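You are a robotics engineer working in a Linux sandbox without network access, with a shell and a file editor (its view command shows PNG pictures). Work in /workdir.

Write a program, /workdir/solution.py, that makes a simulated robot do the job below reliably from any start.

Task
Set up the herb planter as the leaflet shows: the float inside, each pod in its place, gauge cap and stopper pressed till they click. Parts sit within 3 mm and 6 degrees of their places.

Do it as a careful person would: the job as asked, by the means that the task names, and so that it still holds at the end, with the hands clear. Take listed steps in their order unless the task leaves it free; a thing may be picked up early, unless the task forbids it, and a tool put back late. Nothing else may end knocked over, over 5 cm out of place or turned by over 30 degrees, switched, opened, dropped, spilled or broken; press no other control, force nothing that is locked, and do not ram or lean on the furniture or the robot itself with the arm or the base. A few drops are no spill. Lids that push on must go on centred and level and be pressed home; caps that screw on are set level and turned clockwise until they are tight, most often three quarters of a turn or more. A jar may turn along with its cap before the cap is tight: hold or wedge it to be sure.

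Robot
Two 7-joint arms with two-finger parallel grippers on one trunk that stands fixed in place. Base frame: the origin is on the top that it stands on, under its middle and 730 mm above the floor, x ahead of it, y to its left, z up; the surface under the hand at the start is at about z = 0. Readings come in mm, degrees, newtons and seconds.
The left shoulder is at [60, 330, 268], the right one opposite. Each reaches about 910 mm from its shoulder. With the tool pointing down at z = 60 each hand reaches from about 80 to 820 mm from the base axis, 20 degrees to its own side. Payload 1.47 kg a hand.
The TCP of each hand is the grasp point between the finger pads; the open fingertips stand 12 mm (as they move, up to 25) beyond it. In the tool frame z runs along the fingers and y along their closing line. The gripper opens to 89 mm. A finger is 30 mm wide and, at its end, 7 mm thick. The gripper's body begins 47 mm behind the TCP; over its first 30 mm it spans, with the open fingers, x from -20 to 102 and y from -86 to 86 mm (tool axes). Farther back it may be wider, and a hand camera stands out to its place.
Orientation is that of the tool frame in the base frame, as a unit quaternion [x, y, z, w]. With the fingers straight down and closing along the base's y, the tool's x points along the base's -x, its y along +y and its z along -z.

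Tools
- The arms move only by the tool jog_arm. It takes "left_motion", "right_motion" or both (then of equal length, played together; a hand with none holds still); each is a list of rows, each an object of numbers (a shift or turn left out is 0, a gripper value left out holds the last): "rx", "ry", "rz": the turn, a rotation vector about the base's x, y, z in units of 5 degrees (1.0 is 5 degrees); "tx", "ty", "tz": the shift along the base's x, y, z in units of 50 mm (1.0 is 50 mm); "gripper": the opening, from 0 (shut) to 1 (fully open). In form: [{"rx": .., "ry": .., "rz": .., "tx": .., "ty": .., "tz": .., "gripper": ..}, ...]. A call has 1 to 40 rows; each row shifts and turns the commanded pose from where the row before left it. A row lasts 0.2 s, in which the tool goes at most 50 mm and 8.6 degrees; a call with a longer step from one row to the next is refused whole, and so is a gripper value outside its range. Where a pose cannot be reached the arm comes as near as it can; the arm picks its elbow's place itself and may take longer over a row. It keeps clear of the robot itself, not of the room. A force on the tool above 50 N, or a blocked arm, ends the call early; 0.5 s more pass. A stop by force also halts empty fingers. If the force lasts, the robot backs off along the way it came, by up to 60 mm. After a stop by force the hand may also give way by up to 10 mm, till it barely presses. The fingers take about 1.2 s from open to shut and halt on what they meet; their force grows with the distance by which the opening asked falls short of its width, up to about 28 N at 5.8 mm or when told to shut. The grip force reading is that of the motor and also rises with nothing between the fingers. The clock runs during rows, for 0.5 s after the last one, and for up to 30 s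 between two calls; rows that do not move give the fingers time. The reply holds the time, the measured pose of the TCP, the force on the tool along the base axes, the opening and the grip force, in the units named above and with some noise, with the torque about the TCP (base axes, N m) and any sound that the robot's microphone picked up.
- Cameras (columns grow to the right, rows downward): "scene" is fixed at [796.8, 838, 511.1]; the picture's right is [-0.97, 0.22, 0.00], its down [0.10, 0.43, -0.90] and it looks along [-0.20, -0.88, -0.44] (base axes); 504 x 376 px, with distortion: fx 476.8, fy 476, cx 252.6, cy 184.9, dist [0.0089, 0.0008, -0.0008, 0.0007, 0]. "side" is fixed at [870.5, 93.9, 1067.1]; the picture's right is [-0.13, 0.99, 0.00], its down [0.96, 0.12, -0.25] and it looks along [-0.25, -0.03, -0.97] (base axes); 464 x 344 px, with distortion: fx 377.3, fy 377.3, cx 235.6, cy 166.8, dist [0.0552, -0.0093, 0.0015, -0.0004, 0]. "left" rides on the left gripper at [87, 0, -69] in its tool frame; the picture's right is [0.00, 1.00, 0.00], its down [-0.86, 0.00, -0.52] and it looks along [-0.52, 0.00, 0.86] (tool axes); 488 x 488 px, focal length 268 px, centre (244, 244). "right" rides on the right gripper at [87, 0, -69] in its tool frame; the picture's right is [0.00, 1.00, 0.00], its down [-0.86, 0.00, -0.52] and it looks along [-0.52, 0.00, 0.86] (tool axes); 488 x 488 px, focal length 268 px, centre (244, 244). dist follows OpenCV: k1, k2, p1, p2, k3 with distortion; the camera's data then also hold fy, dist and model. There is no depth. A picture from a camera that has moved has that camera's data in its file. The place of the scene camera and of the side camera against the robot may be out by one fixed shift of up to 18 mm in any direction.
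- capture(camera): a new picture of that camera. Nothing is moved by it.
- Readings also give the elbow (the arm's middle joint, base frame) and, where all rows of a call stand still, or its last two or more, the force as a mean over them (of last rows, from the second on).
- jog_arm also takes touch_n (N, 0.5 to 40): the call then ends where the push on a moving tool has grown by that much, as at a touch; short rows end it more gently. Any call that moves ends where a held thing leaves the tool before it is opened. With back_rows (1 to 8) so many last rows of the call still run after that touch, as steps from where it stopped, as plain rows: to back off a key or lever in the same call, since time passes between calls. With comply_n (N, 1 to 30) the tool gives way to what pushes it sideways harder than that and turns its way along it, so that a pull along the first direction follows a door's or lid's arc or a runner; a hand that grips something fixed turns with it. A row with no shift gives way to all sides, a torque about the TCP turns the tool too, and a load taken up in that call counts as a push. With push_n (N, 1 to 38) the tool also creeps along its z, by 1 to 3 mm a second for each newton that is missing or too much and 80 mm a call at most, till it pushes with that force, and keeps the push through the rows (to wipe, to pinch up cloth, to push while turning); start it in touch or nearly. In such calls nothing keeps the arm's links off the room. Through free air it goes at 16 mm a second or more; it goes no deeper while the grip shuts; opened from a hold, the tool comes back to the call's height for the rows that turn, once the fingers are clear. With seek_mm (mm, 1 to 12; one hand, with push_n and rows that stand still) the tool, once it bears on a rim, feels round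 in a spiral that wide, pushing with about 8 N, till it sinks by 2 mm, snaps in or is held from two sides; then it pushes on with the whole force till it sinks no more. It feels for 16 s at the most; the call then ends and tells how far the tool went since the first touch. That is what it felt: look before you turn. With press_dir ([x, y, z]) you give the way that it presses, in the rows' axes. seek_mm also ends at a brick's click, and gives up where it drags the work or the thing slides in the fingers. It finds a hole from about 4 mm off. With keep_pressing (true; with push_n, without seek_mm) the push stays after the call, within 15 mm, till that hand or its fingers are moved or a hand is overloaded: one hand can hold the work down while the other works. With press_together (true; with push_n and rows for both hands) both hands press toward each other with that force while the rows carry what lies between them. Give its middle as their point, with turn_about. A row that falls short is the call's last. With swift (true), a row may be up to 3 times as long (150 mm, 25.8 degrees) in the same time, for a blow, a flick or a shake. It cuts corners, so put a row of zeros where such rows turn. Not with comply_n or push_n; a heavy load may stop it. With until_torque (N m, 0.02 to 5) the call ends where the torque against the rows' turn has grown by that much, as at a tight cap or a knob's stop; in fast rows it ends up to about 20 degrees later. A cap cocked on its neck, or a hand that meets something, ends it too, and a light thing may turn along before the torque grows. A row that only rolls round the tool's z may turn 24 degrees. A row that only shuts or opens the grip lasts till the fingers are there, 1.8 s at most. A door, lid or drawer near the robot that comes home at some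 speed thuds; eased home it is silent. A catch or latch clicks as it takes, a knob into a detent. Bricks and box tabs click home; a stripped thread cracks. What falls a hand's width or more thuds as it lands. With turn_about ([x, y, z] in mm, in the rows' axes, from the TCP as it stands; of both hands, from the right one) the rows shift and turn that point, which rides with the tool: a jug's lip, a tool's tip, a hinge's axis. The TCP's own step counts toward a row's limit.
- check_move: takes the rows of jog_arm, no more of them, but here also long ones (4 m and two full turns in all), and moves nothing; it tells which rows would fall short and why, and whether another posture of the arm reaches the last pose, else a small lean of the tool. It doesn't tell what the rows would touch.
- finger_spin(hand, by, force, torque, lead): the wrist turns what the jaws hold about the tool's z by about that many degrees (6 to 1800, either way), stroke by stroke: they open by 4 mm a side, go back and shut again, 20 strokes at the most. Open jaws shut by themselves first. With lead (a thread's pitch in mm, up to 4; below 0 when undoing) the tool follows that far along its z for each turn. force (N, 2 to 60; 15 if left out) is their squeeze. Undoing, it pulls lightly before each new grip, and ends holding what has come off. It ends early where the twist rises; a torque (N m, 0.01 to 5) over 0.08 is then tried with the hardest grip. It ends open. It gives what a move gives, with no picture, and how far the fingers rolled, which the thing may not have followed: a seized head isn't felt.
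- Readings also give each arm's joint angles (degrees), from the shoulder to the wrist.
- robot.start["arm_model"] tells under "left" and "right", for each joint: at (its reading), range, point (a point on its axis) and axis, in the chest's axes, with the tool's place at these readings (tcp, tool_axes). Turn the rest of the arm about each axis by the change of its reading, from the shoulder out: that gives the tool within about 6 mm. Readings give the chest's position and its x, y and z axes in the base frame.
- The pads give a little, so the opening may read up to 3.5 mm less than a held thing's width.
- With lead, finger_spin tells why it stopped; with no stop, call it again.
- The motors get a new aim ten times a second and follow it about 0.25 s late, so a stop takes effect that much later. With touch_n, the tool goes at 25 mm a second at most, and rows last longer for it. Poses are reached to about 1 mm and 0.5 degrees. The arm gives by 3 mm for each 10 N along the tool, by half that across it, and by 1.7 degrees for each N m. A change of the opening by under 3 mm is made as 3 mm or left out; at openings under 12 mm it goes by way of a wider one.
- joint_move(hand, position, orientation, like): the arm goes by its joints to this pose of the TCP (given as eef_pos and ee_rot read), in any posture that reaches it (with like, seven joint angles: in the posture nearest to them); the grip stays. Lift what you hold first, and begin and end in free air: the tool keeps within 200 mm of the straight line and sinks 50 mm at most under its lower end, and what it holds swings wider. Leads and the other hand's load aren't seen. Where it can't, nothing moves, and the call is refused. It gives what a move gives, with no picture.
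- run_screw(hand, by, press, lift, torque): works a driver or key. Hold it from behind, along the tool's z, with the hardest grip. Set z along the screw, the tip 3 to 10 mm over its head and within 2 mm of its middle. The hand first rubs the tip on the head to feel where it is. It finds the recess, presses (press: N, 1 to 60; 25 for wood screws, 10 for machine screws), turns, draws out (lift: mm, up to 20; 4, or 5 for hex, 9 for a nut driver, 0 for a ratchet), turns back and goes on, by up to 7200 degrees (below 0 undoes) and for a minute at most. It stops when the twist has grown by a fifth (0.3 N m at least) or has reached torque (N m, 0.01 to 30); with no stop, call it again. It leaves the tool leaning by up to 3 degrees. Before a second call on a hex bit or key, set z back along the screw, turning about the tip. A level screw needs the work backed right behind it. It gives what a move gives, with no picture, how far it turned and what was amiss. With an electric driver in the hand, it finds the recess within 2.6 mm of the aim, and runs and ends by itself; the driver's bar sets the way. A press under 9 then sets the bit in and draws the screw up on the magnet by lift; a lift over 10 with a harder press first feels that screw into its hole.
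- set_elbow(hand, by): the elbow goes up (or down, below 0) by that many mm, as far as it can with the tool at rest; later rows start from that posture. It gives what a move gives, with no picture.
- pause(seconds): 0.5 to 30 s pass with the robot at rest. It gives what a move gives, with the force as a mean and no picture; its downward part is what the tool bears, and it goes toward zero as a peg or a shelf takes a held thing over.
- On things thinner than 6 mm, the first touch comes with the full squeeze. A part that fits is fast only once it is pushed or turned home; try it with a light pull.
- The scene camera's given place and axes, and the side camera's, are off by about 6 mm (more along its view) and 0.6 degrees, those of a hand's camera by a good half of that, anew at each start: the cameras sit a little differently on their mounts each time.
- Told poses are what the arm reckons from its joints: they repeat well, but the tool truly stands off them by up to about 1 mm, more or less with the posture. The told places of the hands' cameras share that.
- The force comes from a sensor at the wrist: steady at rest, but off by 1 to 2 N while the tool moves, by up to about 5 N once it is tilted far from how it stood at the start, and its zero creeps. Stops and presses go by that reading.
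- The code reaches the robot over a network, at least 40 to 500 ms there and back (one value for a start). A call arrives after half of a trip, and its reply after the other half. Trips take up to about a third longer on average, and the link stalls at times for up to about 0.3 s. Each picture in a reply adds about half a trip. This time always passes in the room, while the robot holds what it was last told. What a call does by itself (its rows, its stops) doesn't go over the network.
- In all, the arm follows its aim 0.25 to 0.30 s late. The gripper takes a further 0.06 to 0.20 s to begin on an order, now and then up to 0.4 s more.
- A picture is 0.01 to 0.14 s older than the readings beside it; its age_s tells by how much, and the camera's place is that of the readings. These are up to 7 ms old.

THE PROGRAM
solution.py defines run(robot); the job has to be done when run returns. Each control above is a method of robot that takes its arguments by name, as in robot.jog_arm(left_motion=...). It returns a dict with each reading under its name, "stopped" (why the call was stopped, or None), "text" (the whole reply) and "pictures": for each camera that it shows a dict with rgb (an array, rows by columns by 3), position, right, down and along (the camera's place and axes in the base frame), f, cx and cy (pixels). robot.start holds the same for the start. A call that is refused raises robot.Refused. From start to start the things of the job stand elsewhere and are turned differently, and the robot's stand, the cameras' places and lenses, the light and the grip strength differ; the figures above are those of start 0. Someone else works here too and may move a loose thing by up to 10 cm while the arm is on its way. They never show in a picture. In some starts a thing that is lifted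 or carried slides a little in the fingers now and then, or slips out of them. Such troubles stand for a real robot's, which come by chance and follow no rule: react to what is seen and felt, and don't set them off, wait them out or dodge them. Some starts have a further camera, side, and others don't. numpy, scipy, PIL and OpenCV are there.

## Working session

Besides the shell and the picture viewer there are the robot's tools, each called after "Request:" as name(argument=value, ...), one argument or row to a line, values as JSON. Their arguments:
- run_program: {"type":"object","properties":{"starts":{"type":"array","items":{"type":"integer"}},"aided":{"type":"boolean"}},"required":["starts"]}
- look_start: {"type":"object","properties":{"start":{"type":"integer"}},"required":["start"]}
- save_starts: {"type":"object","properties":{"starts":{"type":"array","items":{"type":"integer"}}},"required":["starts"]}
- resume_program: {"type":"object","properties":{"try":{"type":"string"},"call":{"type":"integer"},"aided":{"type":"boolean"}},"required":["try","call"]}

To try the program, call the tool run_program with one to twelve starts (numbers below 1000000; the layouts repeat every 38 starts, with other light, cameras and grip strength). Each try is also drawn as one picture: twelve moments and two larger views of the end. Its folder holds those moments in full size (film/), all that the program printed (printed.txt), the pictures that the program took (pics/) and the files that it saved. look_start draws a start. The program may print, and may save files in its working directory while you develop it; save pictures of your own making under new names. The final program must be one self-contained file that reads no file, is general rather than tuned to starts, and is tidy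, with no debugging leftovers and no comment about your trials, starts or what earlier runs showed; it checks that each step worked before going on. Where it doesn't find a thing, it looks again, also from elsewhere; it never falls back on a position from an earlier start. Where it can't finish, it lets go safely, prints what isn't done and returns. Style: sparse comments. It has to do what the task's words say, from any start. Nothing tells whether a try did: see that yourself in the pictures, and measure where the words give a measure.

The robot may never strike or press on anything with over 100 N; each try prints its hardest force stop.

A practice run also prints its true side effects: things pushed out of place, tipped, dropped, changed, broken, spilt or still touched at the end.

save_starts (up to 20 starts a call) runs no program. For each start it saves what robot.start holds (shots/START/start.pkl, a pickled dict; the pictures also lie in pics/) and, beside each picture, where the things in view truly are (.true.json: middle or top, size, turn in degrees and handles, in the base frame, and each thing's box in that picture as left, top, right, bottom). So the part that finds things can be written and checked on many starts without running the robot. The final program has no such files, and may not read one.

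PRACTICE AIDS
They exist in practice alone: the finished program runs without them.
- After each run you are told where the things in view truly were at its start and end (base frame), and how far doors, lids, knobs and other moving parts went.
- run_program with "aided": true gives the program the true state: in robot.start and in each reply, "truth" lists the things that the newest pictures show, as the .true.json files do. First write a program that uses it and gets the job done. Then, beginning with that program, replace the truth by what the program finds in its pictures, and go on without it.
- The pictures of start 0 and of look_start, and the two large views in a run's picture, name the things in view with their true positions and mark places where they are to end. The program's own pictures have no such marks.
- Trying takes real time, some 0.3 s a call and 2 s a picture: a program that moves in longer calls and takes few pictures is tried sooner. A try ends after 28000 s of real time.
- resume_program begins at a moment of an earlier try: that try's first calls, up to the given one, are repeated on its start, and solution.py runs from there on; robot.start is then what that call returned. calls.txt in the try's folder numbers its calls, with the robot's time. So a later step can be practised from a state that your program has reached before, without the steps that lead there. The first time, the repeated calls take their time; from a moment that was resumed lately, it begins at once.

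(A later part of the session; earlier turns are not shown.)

Request:
run_program(
  starts=[640,642,643,644,90210,777001],
)

```text
start 640: the program ran to its end; ended at 1035 s after 575 calls; force stops 0; side effects: none; picture: runs/039_start640/film.png
truly, at the start (base frame, mm): level float middle [657.0, -30.0, 48.0], turned -26.0 degrees; green planter deck middle [664.0, -295.0, 18.0], turned 101.0 degrees; black net pot middle [532.0, -404.0, 36.0], turned 16.0 degrees; purple basil pod middle [713.0, 215.0, 47.0], turned -163.0 degrees; clear dome middle [625.0, 180.0, 34.0], turned 90.0 degrees; black net pot middle [495.0, -317.0, 36.0], turned 90.0 degrees; yellow mint pod middle [521.0, 357.0, 47.0], turned -12.0 degrees; clear dome middle [641.0, 254.0, 34.0], turned -60.0 degrees; black net pot middle [510.0, -234.0, 36.0], turned -21.0 degrees; orange thyme pod middle [562.0, 179.0, 47.0], turned 9.0 degrees; clear dome middle [629.0, 410.0, 31.0], turned -157.0 degrees; gauge cap middle [677.0, 125.0, 21.0], turned -2.0 degrees; blue filler stopper middle [723.0, -17.0, 19.0], turned 21.0 degrees; herb planter leaflet middle [217.0, -39.0, 133.0], turned 92.0 degrees; white planter tank middle [495.0, -25.0, 38.0], turned 90.0 degrees; brown potting mat middle [585.0, -25.0, 12.0], turned 90.0 degrees
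truly, at the end (base frame, mm): level float middle [474.0, -133.0, 53.0], turned -56.0 degrees; green planter deck middle [495.0, -25.0, 70.0], turned 90.0 degrees; black net pot middle [496.0, -8.0, 58.0], turned 26.0 degrees; purple basil pod middle [495.0, -78.0, 73.0], turned -172.0 degrees; clear dome middle [496.0, -8.0, 101.0], turned 80.0 degrees; black net pot middle [495.0, -78.0, 58.0], turned 101.0 degrees; yellow mint pod middle [496.0, -9.0, 73.0], turned -22.0 degrees; clear dome middle [495.0, -79.0, 101.0], turned -70.0 degrees; black net pot middle [496.0, 63.0, 58.0], turned -11.0 degrees; orange thyme pod middle [495.0, 63.0, 73.0], turned -1.0 degrees; clear dome middle [495.0, 63.0, 101.0], turned -166.0 degrees; gauge cap middle [473.0, -133.0, 89.0], turned 80.0 degrees; blue filler stopper middle [515.0, -133.0, 77.0], turned -9.0 degrees; platter middle [390.0, -345.0, -127.0], turned 90.0 degrees
The planter is set up.

start 642: the program ran to its end; ended at 1239 s after 578 calls; force stops 0; side effects: none; picture: runs/039_start642/film.png
truly, at the start (base frame, mm): level float middle [670.0, 52.0, 48.0], turned 108.0 degrees; green planter deck middle [614.0, -222.0, 18.0], turned 76.0 degrees; black net pot middle [492.0, -352.0, 36.0], turned 93.0 degrees; purple basil pod middle [661.0, 325.0, 47.0], turned -63.0 degrees; clear dome middle [486.0, 266.0, 34.0], turned -5.0 degrees; black net pot middle [445.0, -267.0, 36.0], turned 90.0 degrees; yellow mint pod middle [384.0, 418.0, 47.0], turned -120.0 degrees; clear dome middle [575.0, 315.0, 34.0], turned 90.0 degrees; black net pot middle [578.0, 30.0, 36.0], turned 130.0 degrees; orange thyme pod middle [569.0, 150.0, 47.0], turned -132.0 degrees; clear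 dome middle [503.0, 410.0, 34.0], turned 57.0 degrees; gauge cap middle [675.0, 5.0, 21.0], turned 103.0 degrees; blue filler stopper middle [507.0, 327.0, 19.0], turned 136.0 degrees; white planter tank middle [445.0, 25.0, 38.0], turned 90.0 degrees; herb planter leaflet middle [235.0, -93.0, 133.0], turned 88.0 degrees; brown potting mat middle [535.0, 25.0, 12.0], turned 90.0 degrees
truly, at the end (base frame, mm): level float middle [424.0, -83.0, 53.0], turned 40.0 degrees; green planter deck middle [446.0, 25.0, 70.0], turned 90.0 degrees; black net pot middle [447.0, -27.0, 58.0], turned 123.0 degrees; purple basil pod middle [446.0, -27.0, 73.0], turned -81.0 degrees; clear dome middle [447.0, 114.0, 101.0], turned -75.0 degrees; black net pot middle [446.0, 42.0, 58.0], turned 99.0 degrees; yellow mint pod middle [446.0, 41.0, 73.0], turned -130.0 degrees; clear dome middle [447.0, -27.0, 101.0], turned 80.0 degrees; black net pot middle [447.0, 113.0, 58.0], turned 120.0 degrees; orange thyme pod middle [446.0, 114.0, 73.0], turned -122.0 degrees; clear dome middle [446.0, 43.0, 101.0], turned 8.0 degrees; gauge cap middle [423.0, -83.0, 89.0], turned 78.0 degrees; blue filler stopper middle [465.0, -83.0, 77.0], turned 106.0 degrees; herb planter leaflet middle [235.0, -93.0, 133.0], turned 88.0 degrees
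The planter is set up.

start 643: the program ran to its end; ended at 1121 s after 571 calls; force stops 0; side effects: none; picture: runs/039_start643/film.png
truly, at the start (base frame, mm): level float middle [609.0, 158.0, 48.0], turned -125.0 degrees; green planter deck middle [595.0, -240.0, 18.0], turned 90.0 degrees; black net pot middle [486.0, -369.0, 36.0], turned -159.0 degrees; purple basil pod middle [505.0, 369.0, 47.0], turned -146.0 degrees; clear dome middle [544.0, 174.0, 34.0], turned -6.0 degrees; black net pot middle [471.0, -230.0, 36.0], turned -88.0 degrees; yellow mint pod middle [372.0, 384.0, 47.0], turned 28.0 degrees; clear dome middle [575.0, 301.0, 34.0], turned -21.0 degrees; black net pot middle [557.0, -35.0, 36.0], turned -122.0 degrees; orange thyme pod middle [474.0, 253.0, 47.0], turned -68.0 degrees; clear dome middle [674.0, 371.0, 34.0], turned 121.0 degrees; gauge cap middle [615.0, 47.0, 21.0], turned -106.0 degrees; blue filler stopper middle [673.0, 106.0, 19.0], turned 124.0 degrees; white planter tank middle [445.0, 25.0, 38.0], turned 90.0 degrees; brown potting mat middle [535.0, 25.0, 12.0], turned 90.0 degrees; herb planter leaflet middle [209.0, -33.0, 133.0], turned 98.0 degrees
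truly, at the end (base frame, mm): level float middle [423.0, -84.0, 53.0], turned -155.0 degrees; green planter deck middle [446.0, 25.0, 70.0], turned 90.0 degrees; black net pot middle [446.0, -27.0, 58.0], turned -90.0 degrees; purple basil pod middle [446.0, -28.0, 73.0], turned 143.0 degrees; clear dome middle [446.0, 112.0, 101.0], turned -55.0 degrees; black net pot middle [446.0, 42.0, 58.0], turned -78.0 degrees; yellow mint pod middle [445.0, 41.0, 73.0], turned 21.0 degrees; clear dome middle [445.0, -28.0, 101.0], turned -30.0 degrees; black net pot middle [446.0, 112.0, 58.0], turned -112.0 degrees; orange thyme pod middle [445.0, 112.0, 73.0], turned -77.0 degrees; clear dome middle [446.0, 42.0, 101.0], turned 111.0 degrees; gauge cap middle [424.0, -83.0, 89.0], turned 78.0 degrees; blue filler stopper middle [466.0, -83.0, 77.0], turned 112.0 degrees
The planter is set up.

start 644: the program ran to its end; ended at 1010 s after 575 calls; force stops 0; side effects: none; picture: runs/039_start644/film.png
truly, at the start (base frame, mm): level float middle [691.0, -197.0, 48.0], turned -53.0 degrees; green planter deck middle [610.0, -329.0, 18.0], turned -91.0 degrees; black net pot middle [499.0, -390.0, 36.0], turned 77.0 degrees; purple basil pod middle [687.0, 207.0, 47.0], turned -33.0 degrees; clear dome middle [637.0, -80.0, 34.0], turned -82.0 degrees; black net pot middle [480.0, -298.0, 36.0], turned -3.0 degrees; yellow mint pod middle [274.0, 271.0, 39.0], turned -125.0 degrees; clear dome middle [606.0, 233.0, 34.0], turned 64.0 degrees; black net pot middle [495.0, -229.0, 36.0], turned 90.0 degrees; orange thyme pod middle [480.0, 210.0, 47.0], turned 90.0 degrees; clear dome middle [695.0, 353.0, 34.0], turned -105.0 degrees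; gauge cap middle [711.0, 123.0, 21.0], turned 23.0 degrees; blue filler stopper middle [659.0, 39.0, 19.0], turned 121.0 degrees; herb planter leaflet middle [277.0, -108.0, 133.0], turned 83.0 degrees; white planter tank middle [495.0, -25.0, 38.0], turned 90.0 degrees; brown potting mat middle [585.0, -25.0, 12.0], turned 90.0 degrees
truly, at the end (base frame, mm): level float middle [474.0, -132.0, 53.0], turned -83.0 degrees; green planter deck middle [496.0, -25.0, 70.0], turned 90.0 degrees; black net pot middle [496.0, -7.0, 58.0], turned 87.0 degrees; purple basil pod middle [495.0, -76.0, 73.0], turned -47.0 degrees; clear dome middle [497.0, -76.0, 101.0], turned -80.0 degrees; black net pot middle [496.0, -77.0, 58.0], turned 8.0 degrees; yellow mint pod middle [496.0, -7.0, 73.0], turned -95.0 degrees; clear dome middle [496.0, 63.0, 101.0], turned 53.0 degrees; black net pot middle [496.0, 63.0, 58.0], turned 100.0 degrees; orange thyme pod middle [495.0, 62.0, 73.0], turned 80.0 degrees; clear dome middle [496.0, -7.0, 101.0], turned -115.0 degrees; gauge cap middle [473.0, -133.0, 89.0], turned 63.0 degrees; blue filler stopper middle [515.0, -133.0, 77.0], turned 131.0 degrees; herb planter leaflet middle [277.0, -108.0, 133.0], turned 83.0 degrees
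The planter is set up.

start 90210: the program ran to its end; ended at 994 s after 576 calls; force stops 0; side effects: none; picture: runs/039_start90210/film.png
truly, at the start (base frame, mm): level float middle [691.0, -197.0, 48.0], turned -53.0 degrees; green planter deck middle [610.0, -329.0, 18.0], turned -91.0 degrees; black net pot middle [499.0, -390.0, 36.0], turned 77.0 degrees; purple basil pod middle [687.0, 207.0, 47.0], turned -33.0 degrees; clear dome middle [637.0, -80.0, 34.0], turned -82.0 degrees; black net pot middle [480.0, -298.0, 36.0], turned -3.0 degrees; yellow mint pod middle [274.0, 271.0, 39.0], turned -125.0 degrees; clear dome middle [606.0, 233.0, 34.0], turned 64.0 degrees; black net pot middle [495.0, -229.0, 36.0], turned 90.0 degrees; orange thyme pod middle [480.0, 210.0, 47.0], turned 90.0 degrees; clear dome middle [695.0, 353.0, 34.0], turned -105.0 degrees; gauge cap middle [711.0, 123.0, 21.0], turned 23.0 degrees; blue filler stopper middle [659.0, 39.0, 19.0], turned 121.0 degrees; herb planter leaflet middle [277.0, -108.0, 133.0], turned 83.0 degrees; white planter tank middle [495.0, -25.0, 38.0], turned 90.0 degrees; brown potting mat middle [585.0, -25.0, 12.0], turned 90.0 degrees
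truly, at the end (base frame, mm): level float middle [473.0, -134.0, 53.0], turned -83.0 degrees; green planter deck middle [496.0, -24.0, 70.0], turned 90.0 degrees; black net pot middle [497.0, -6.0, 58.0], turned 87.0 degrees; purple basil pod middle [497.0, -77.0, 73.0], turned -42.0 degrees; clear dome middle [496.0, 65.0, 101.0], turned -72.0 degrees; black net pot middle [497.0, -77.0, 58.0], turned 8.0 degrees; yellow mint pod middle [497.0, -6.0, 73.0], turned -95.0 degrees; clear dome middle [497.0, -5.0, 101.0], turned 53.0 degrees; black net pot middle [496.0, 64.0, 58.0], turned 101.0 degrees; orange thyme pod middle [495.0, 64.0, 73.0], turned 81.0 degrees; clear dome middle [497.0, -77.0, 101.0], turned -135.0 degrees; gauge cap middle [474.0, -132.0, 89.0], turned 18.0 degrees; blue filler stopper middle [516.0, -132.0, 77.0], turned 133.0 degrees; herb planter leaflet middle [277.0, -108.0, 133.0], turned 83.0 degrees
The planter is set up.

start 777001: the program ran to its end; ended at 1204 s after 570 calls; force stops 0; side effects: none; picture: runs/039_start777001/film.png
truly, at the start (base frame, mm): level float middle [686.0, 25.0, 48.0], turned 126.0 degrees; green planter deck middle [595.0, -240.0, 18.0], turned 90.0 degrees; black net pot middle [433.0, -331.0, 36.0], turned -61.0 degrees; purple basil pod middle [561.0, 336.0, 47.0], turned -99.0 degrees; clear dome middle [573.0, 134.0, 34.0], turned -90.0 degrees; black net pot middle [473.0, -251.0, 36.0], turned 90.0 degrees; yellow mint pod middle [303.0, 299.0, 39.0], turned -64.0 degrees; clear dome middle [580.0, 14.0, 34.0], turned 146.0 degrees; black net pot middle [445.0, -179.0, 36.0], turned 90.0 degrees; orange thyme pod middle [481.0, 216.0, 47.0], turned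 -91.0 degrees; clear dome middle [481.0, 407.0, 34.0], turned 116.0 degrees; gauge cap middle [688.0, 102.0, 21.0], turned 178.0 degrees; blue filler stopper middle [683.0, 335.0, 19.0], turned 40.0 degrees; herb planter leaflet middle [224.0, -62.0, 133.0], turned 97.0 degrees; white planter tank middle [445.0, 25.0, 38.0], turned 90.0 degrees; brown potting mat middle [535.0, 25.0, 12.0], turned 90.0 degrees
truly, at the end (base frame, mm): level float middle [423.0, -84.0, 53.0], turned 55.0 degrees; green planter deck middle [446.0, 25.0, 70.0], turned 90.0 degrees; black net pot middle [446.0, 43.0, 58.0], turned -50.0 degrees; purple basil pod middle [445.0, -28.0, 73.0], turned -129.0 degrees; clear dome middle [445.0, -28.0, 101.0], turned -99.0 degrees; black net pot middle [446.0, -28.0, 58.0], turned 101.0 degrees; yellow mint pod middle [446.0, 43.0, 73.0], turned -74.0 degrees; clear dome middle [446.0, 43.0, 101.0], turned 137.0 degrees; black net pot middle [447.0, 113.0, 58.0], turned 100.0 degrees; orange thyme pod middle [446.0, 113.0, 73.0], turned -80.0 degrees; clear dome middle [446.0, 114.0, 101.0], turned 46.0 degrees; gauge cap middle [424.0, -83.0, 89.0], turned 107.0 degrees; blue filler stopper middle [466.0, -83.0, 77.0], turned 29.0 degrees
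The planter is set up.
```

```bash
cd /workdir
for d in runs/038_* runs/039_*; do cmp -s solution.py $d/solution.py && echo "$d same | $(tr '\n' '|' < $d/printed.txt | cut -c1-230)"; done
cat > tmp/m1.py <<'EOF'
import numpy as np
# deck; float, cap, stopper; pots; purple, yellow, orange; domes (x, y as reported at the end)
E={633:[(496,-75),(474,-183),(474,-183),(516,-183),(496,-127),(496,-57),(497,12),(495,-127),(496,-58),(496,13),(496,-127),(496,-57),(496,12)],
634:[(496,-24),(473,-133),(474,-132),(516,-132),(495,-77),(497,-6),(496,65),(495,-76),(497,-6),(496,64),(494,-76),(497,-6),(496,65)],
635:[(496,76),(473,-32),(474,-32),(516,-32),(497,24),(497,93),(496,164),(497,24),(497,92),(496,164),(496,24),(497,94),(496,165)],
636:[(496,76),(474,-33),(474,-32),(516,-32),(496,24),(496,94),(497,164),(497,24),(496,93),(496,164),(497,24),(496,94),(497,164)],
638:[(495,76),(473,-32),(473,-32),(515,-33),(495,24),(495,94),(496,164),(494,23),(495,94),(496,163),(494,24),(495,94),(496,164)],
639:[(495,-25),(474,-133),(474,-133),(516,-133),(496,-78),(495,-8),(494,62),(495,-77),(495,-9),(493,62),(495,-78),(495,-8),(493,62)],
640:[(495,-25),(474,-133),(473,-133),(515,-133),(495,-78),(496,-8),(496,63),(495,-78),(496,-9),(495,63),(495,-79),(496,-8),(495,63)],
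642:[(446,25),(424,-83),(423,-83),(465,-83),(447,-27),(446,42),(447,113),(446,-27),(446,41),(446,114),(447,-27),(446,43),(447,114)],
643:[(446,25),(423,-84),(424,-83),(466,-83),(446,-27),(446,42),(446,112),(446,-28),(445,41),(445,112),(445,-28),(446,42),(446,112)],
644:[(496,-25),(474,-132),(473,-133),(515,-133),(496,-77),(496,-7),(496,63),(495,-76),(496,-7),(495,62),(497,-76),(496,-7),(496,63)],
90210:[(496,-24),(473,-134),(474,-132),(516,-132),(497,-77),(497,-6),(496,64),(497,-77),(497,-6),(495,64),(497,-77),(497,-5),(496,65)],
777001:[(446,25),(423,-84),(424,-83),(466,-83),(446,-28),(446,43),(447,113),(445,-28),(446,43),(446,113),(445,-28),(446,43),(446,114)]}
S=np.array([(-22,-108),(-22,-108),(20,-108)]+[(0,-52),(0,18),(0,88)]*3)
for k,v in E.items():
    v=np.array(v); print(k,'largest offset %.1f mm'%np.linalg.norm(v[1:]-v[0]-S,axis=1).max())
EOF
python tmp/m1.py; grep -c -E 'open\(|pickle|truth|/workdir' solution.py; tail -12 solution.py; head -c 600 runs/038_start636/calls.txt
```

```text
runs/038_start633 same | The planter is set up.|
runs/038_start634 same | The planter is set up.|
runs/038_start635 same | The planter is set up.|
runs/038_start636 same | Trying again: the right arm stopped: stopped in row 4 (right hand): the held thing left the tool; the commanded pose is now the measured one|Trying again: the left arm stopped: stopped in row 4 (left hand): the held thing left the
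runs/038_start638 same | The planter is set up.|
runs/038_start639 same | The planter is set up.|
runs/039_start640 same | The planter is set up.|
runs/039_start642 same | The planter is set up.|
runs/039_start643 same | The planter is set up.|
runs/039_start644 same | The planter is set up.|
runs/039_start777001 same | The planter is set up.|
runs/039_start90210 same | The planter is set up.|
633 largest offset 1.4 mm
634 largest offset 2.0 mm
635 largest offset 2.2 mm
636 largest offset 1.0 mm
638 largest offset 1.4 mm
639 largest offset 2.2 mm
640 largest offset 2.2 mm
642 largest offset 2.0 mm
643 largest offset 2.2 mm
644 largest offset 1.4 mm
90210 largest offset 2.2 mm
777001 largest offset 1.4 mm
0


def run(robot):
    job = Job(robot)
    try:
        job.work()
    finally:
        job.withdraw()
    steps = job.scene.steps
    faults = [f'{steps[k].part.name} not in place' for k in job.undone]
    faults += [f'{steps[k].part.name} not heard to click' for k in job.unpressed()]
    print('Not done: ' + ', '.join(faults) if faults else 'The planter is set up.')
1 1.4 s jog_arm
2 5.9 s joint_move
3 7.7 s jog_arm
4 11.5 s joint_move
5 12.9 s joint_move
6 14.6 s joint_move
7 15.1 s capture
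8 17.2 s joint_move
9 17.7 s capture
10 20.6 s joint_move
11 21.0 s capture
12 23.1 s joint_move
13 23.6 s capture
14 26.5 s joint_move
15 27.0 s capture
16 29.1 s joint_move
17 29.6 s capture
18 32.5 s joint_move
19 34.0 s joint_move
20 34.4 s capture
21 36.4 s joint_move
22 36.9 s capture
23 39.8 s joint_move
24 40.5 s capture
25 43.4 s joint_move
26 44.0 s capture
27 46.6 s joint_move
28 47.0 s capture
29 49.1 s joint_move
30 49.5 s capture
31 58.6 s joint_move
32 
```

View /workdir/runs/039_start777001/film.png

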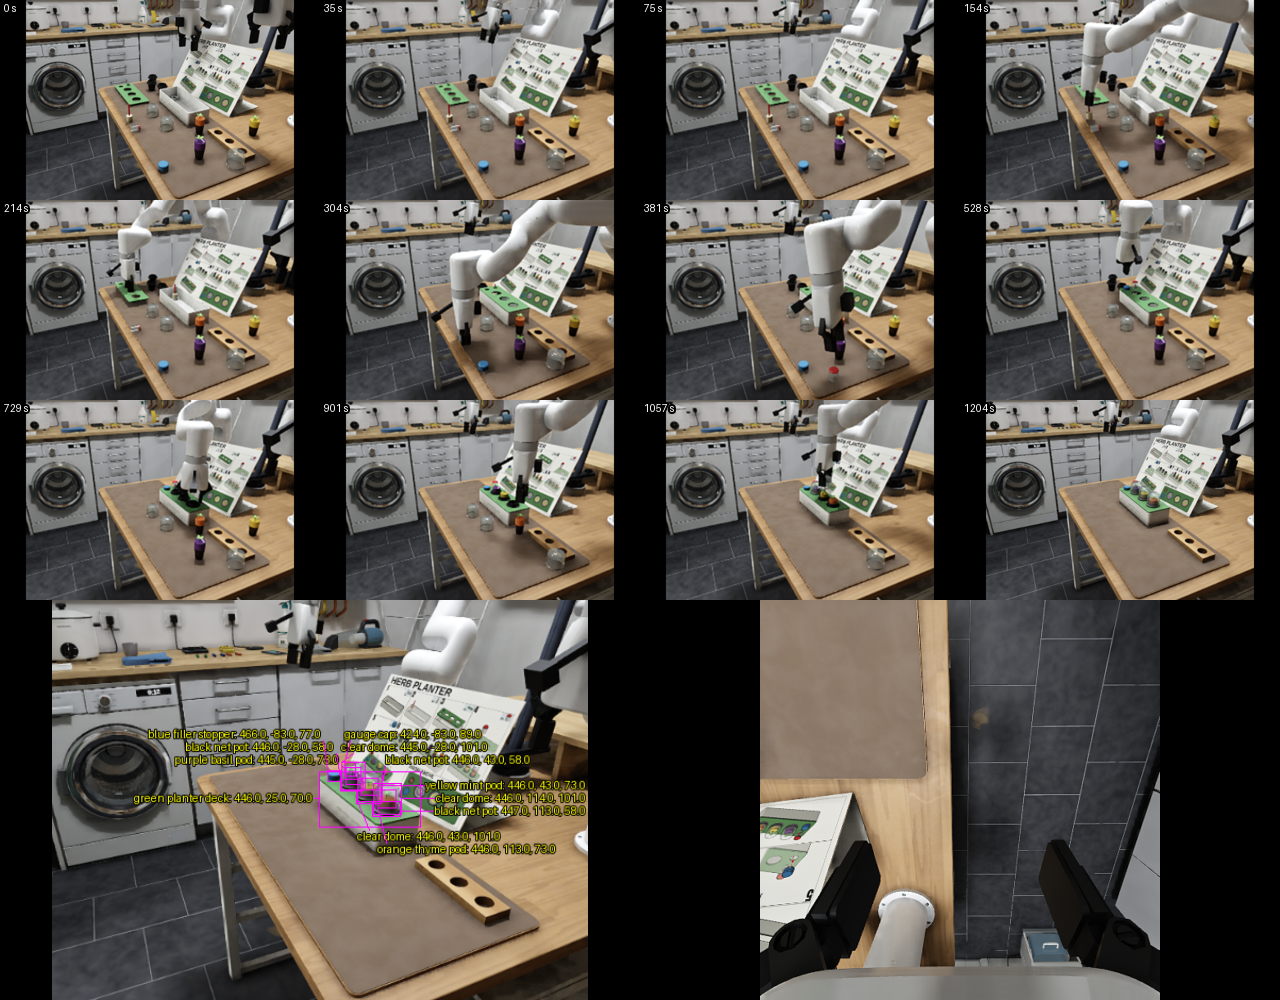

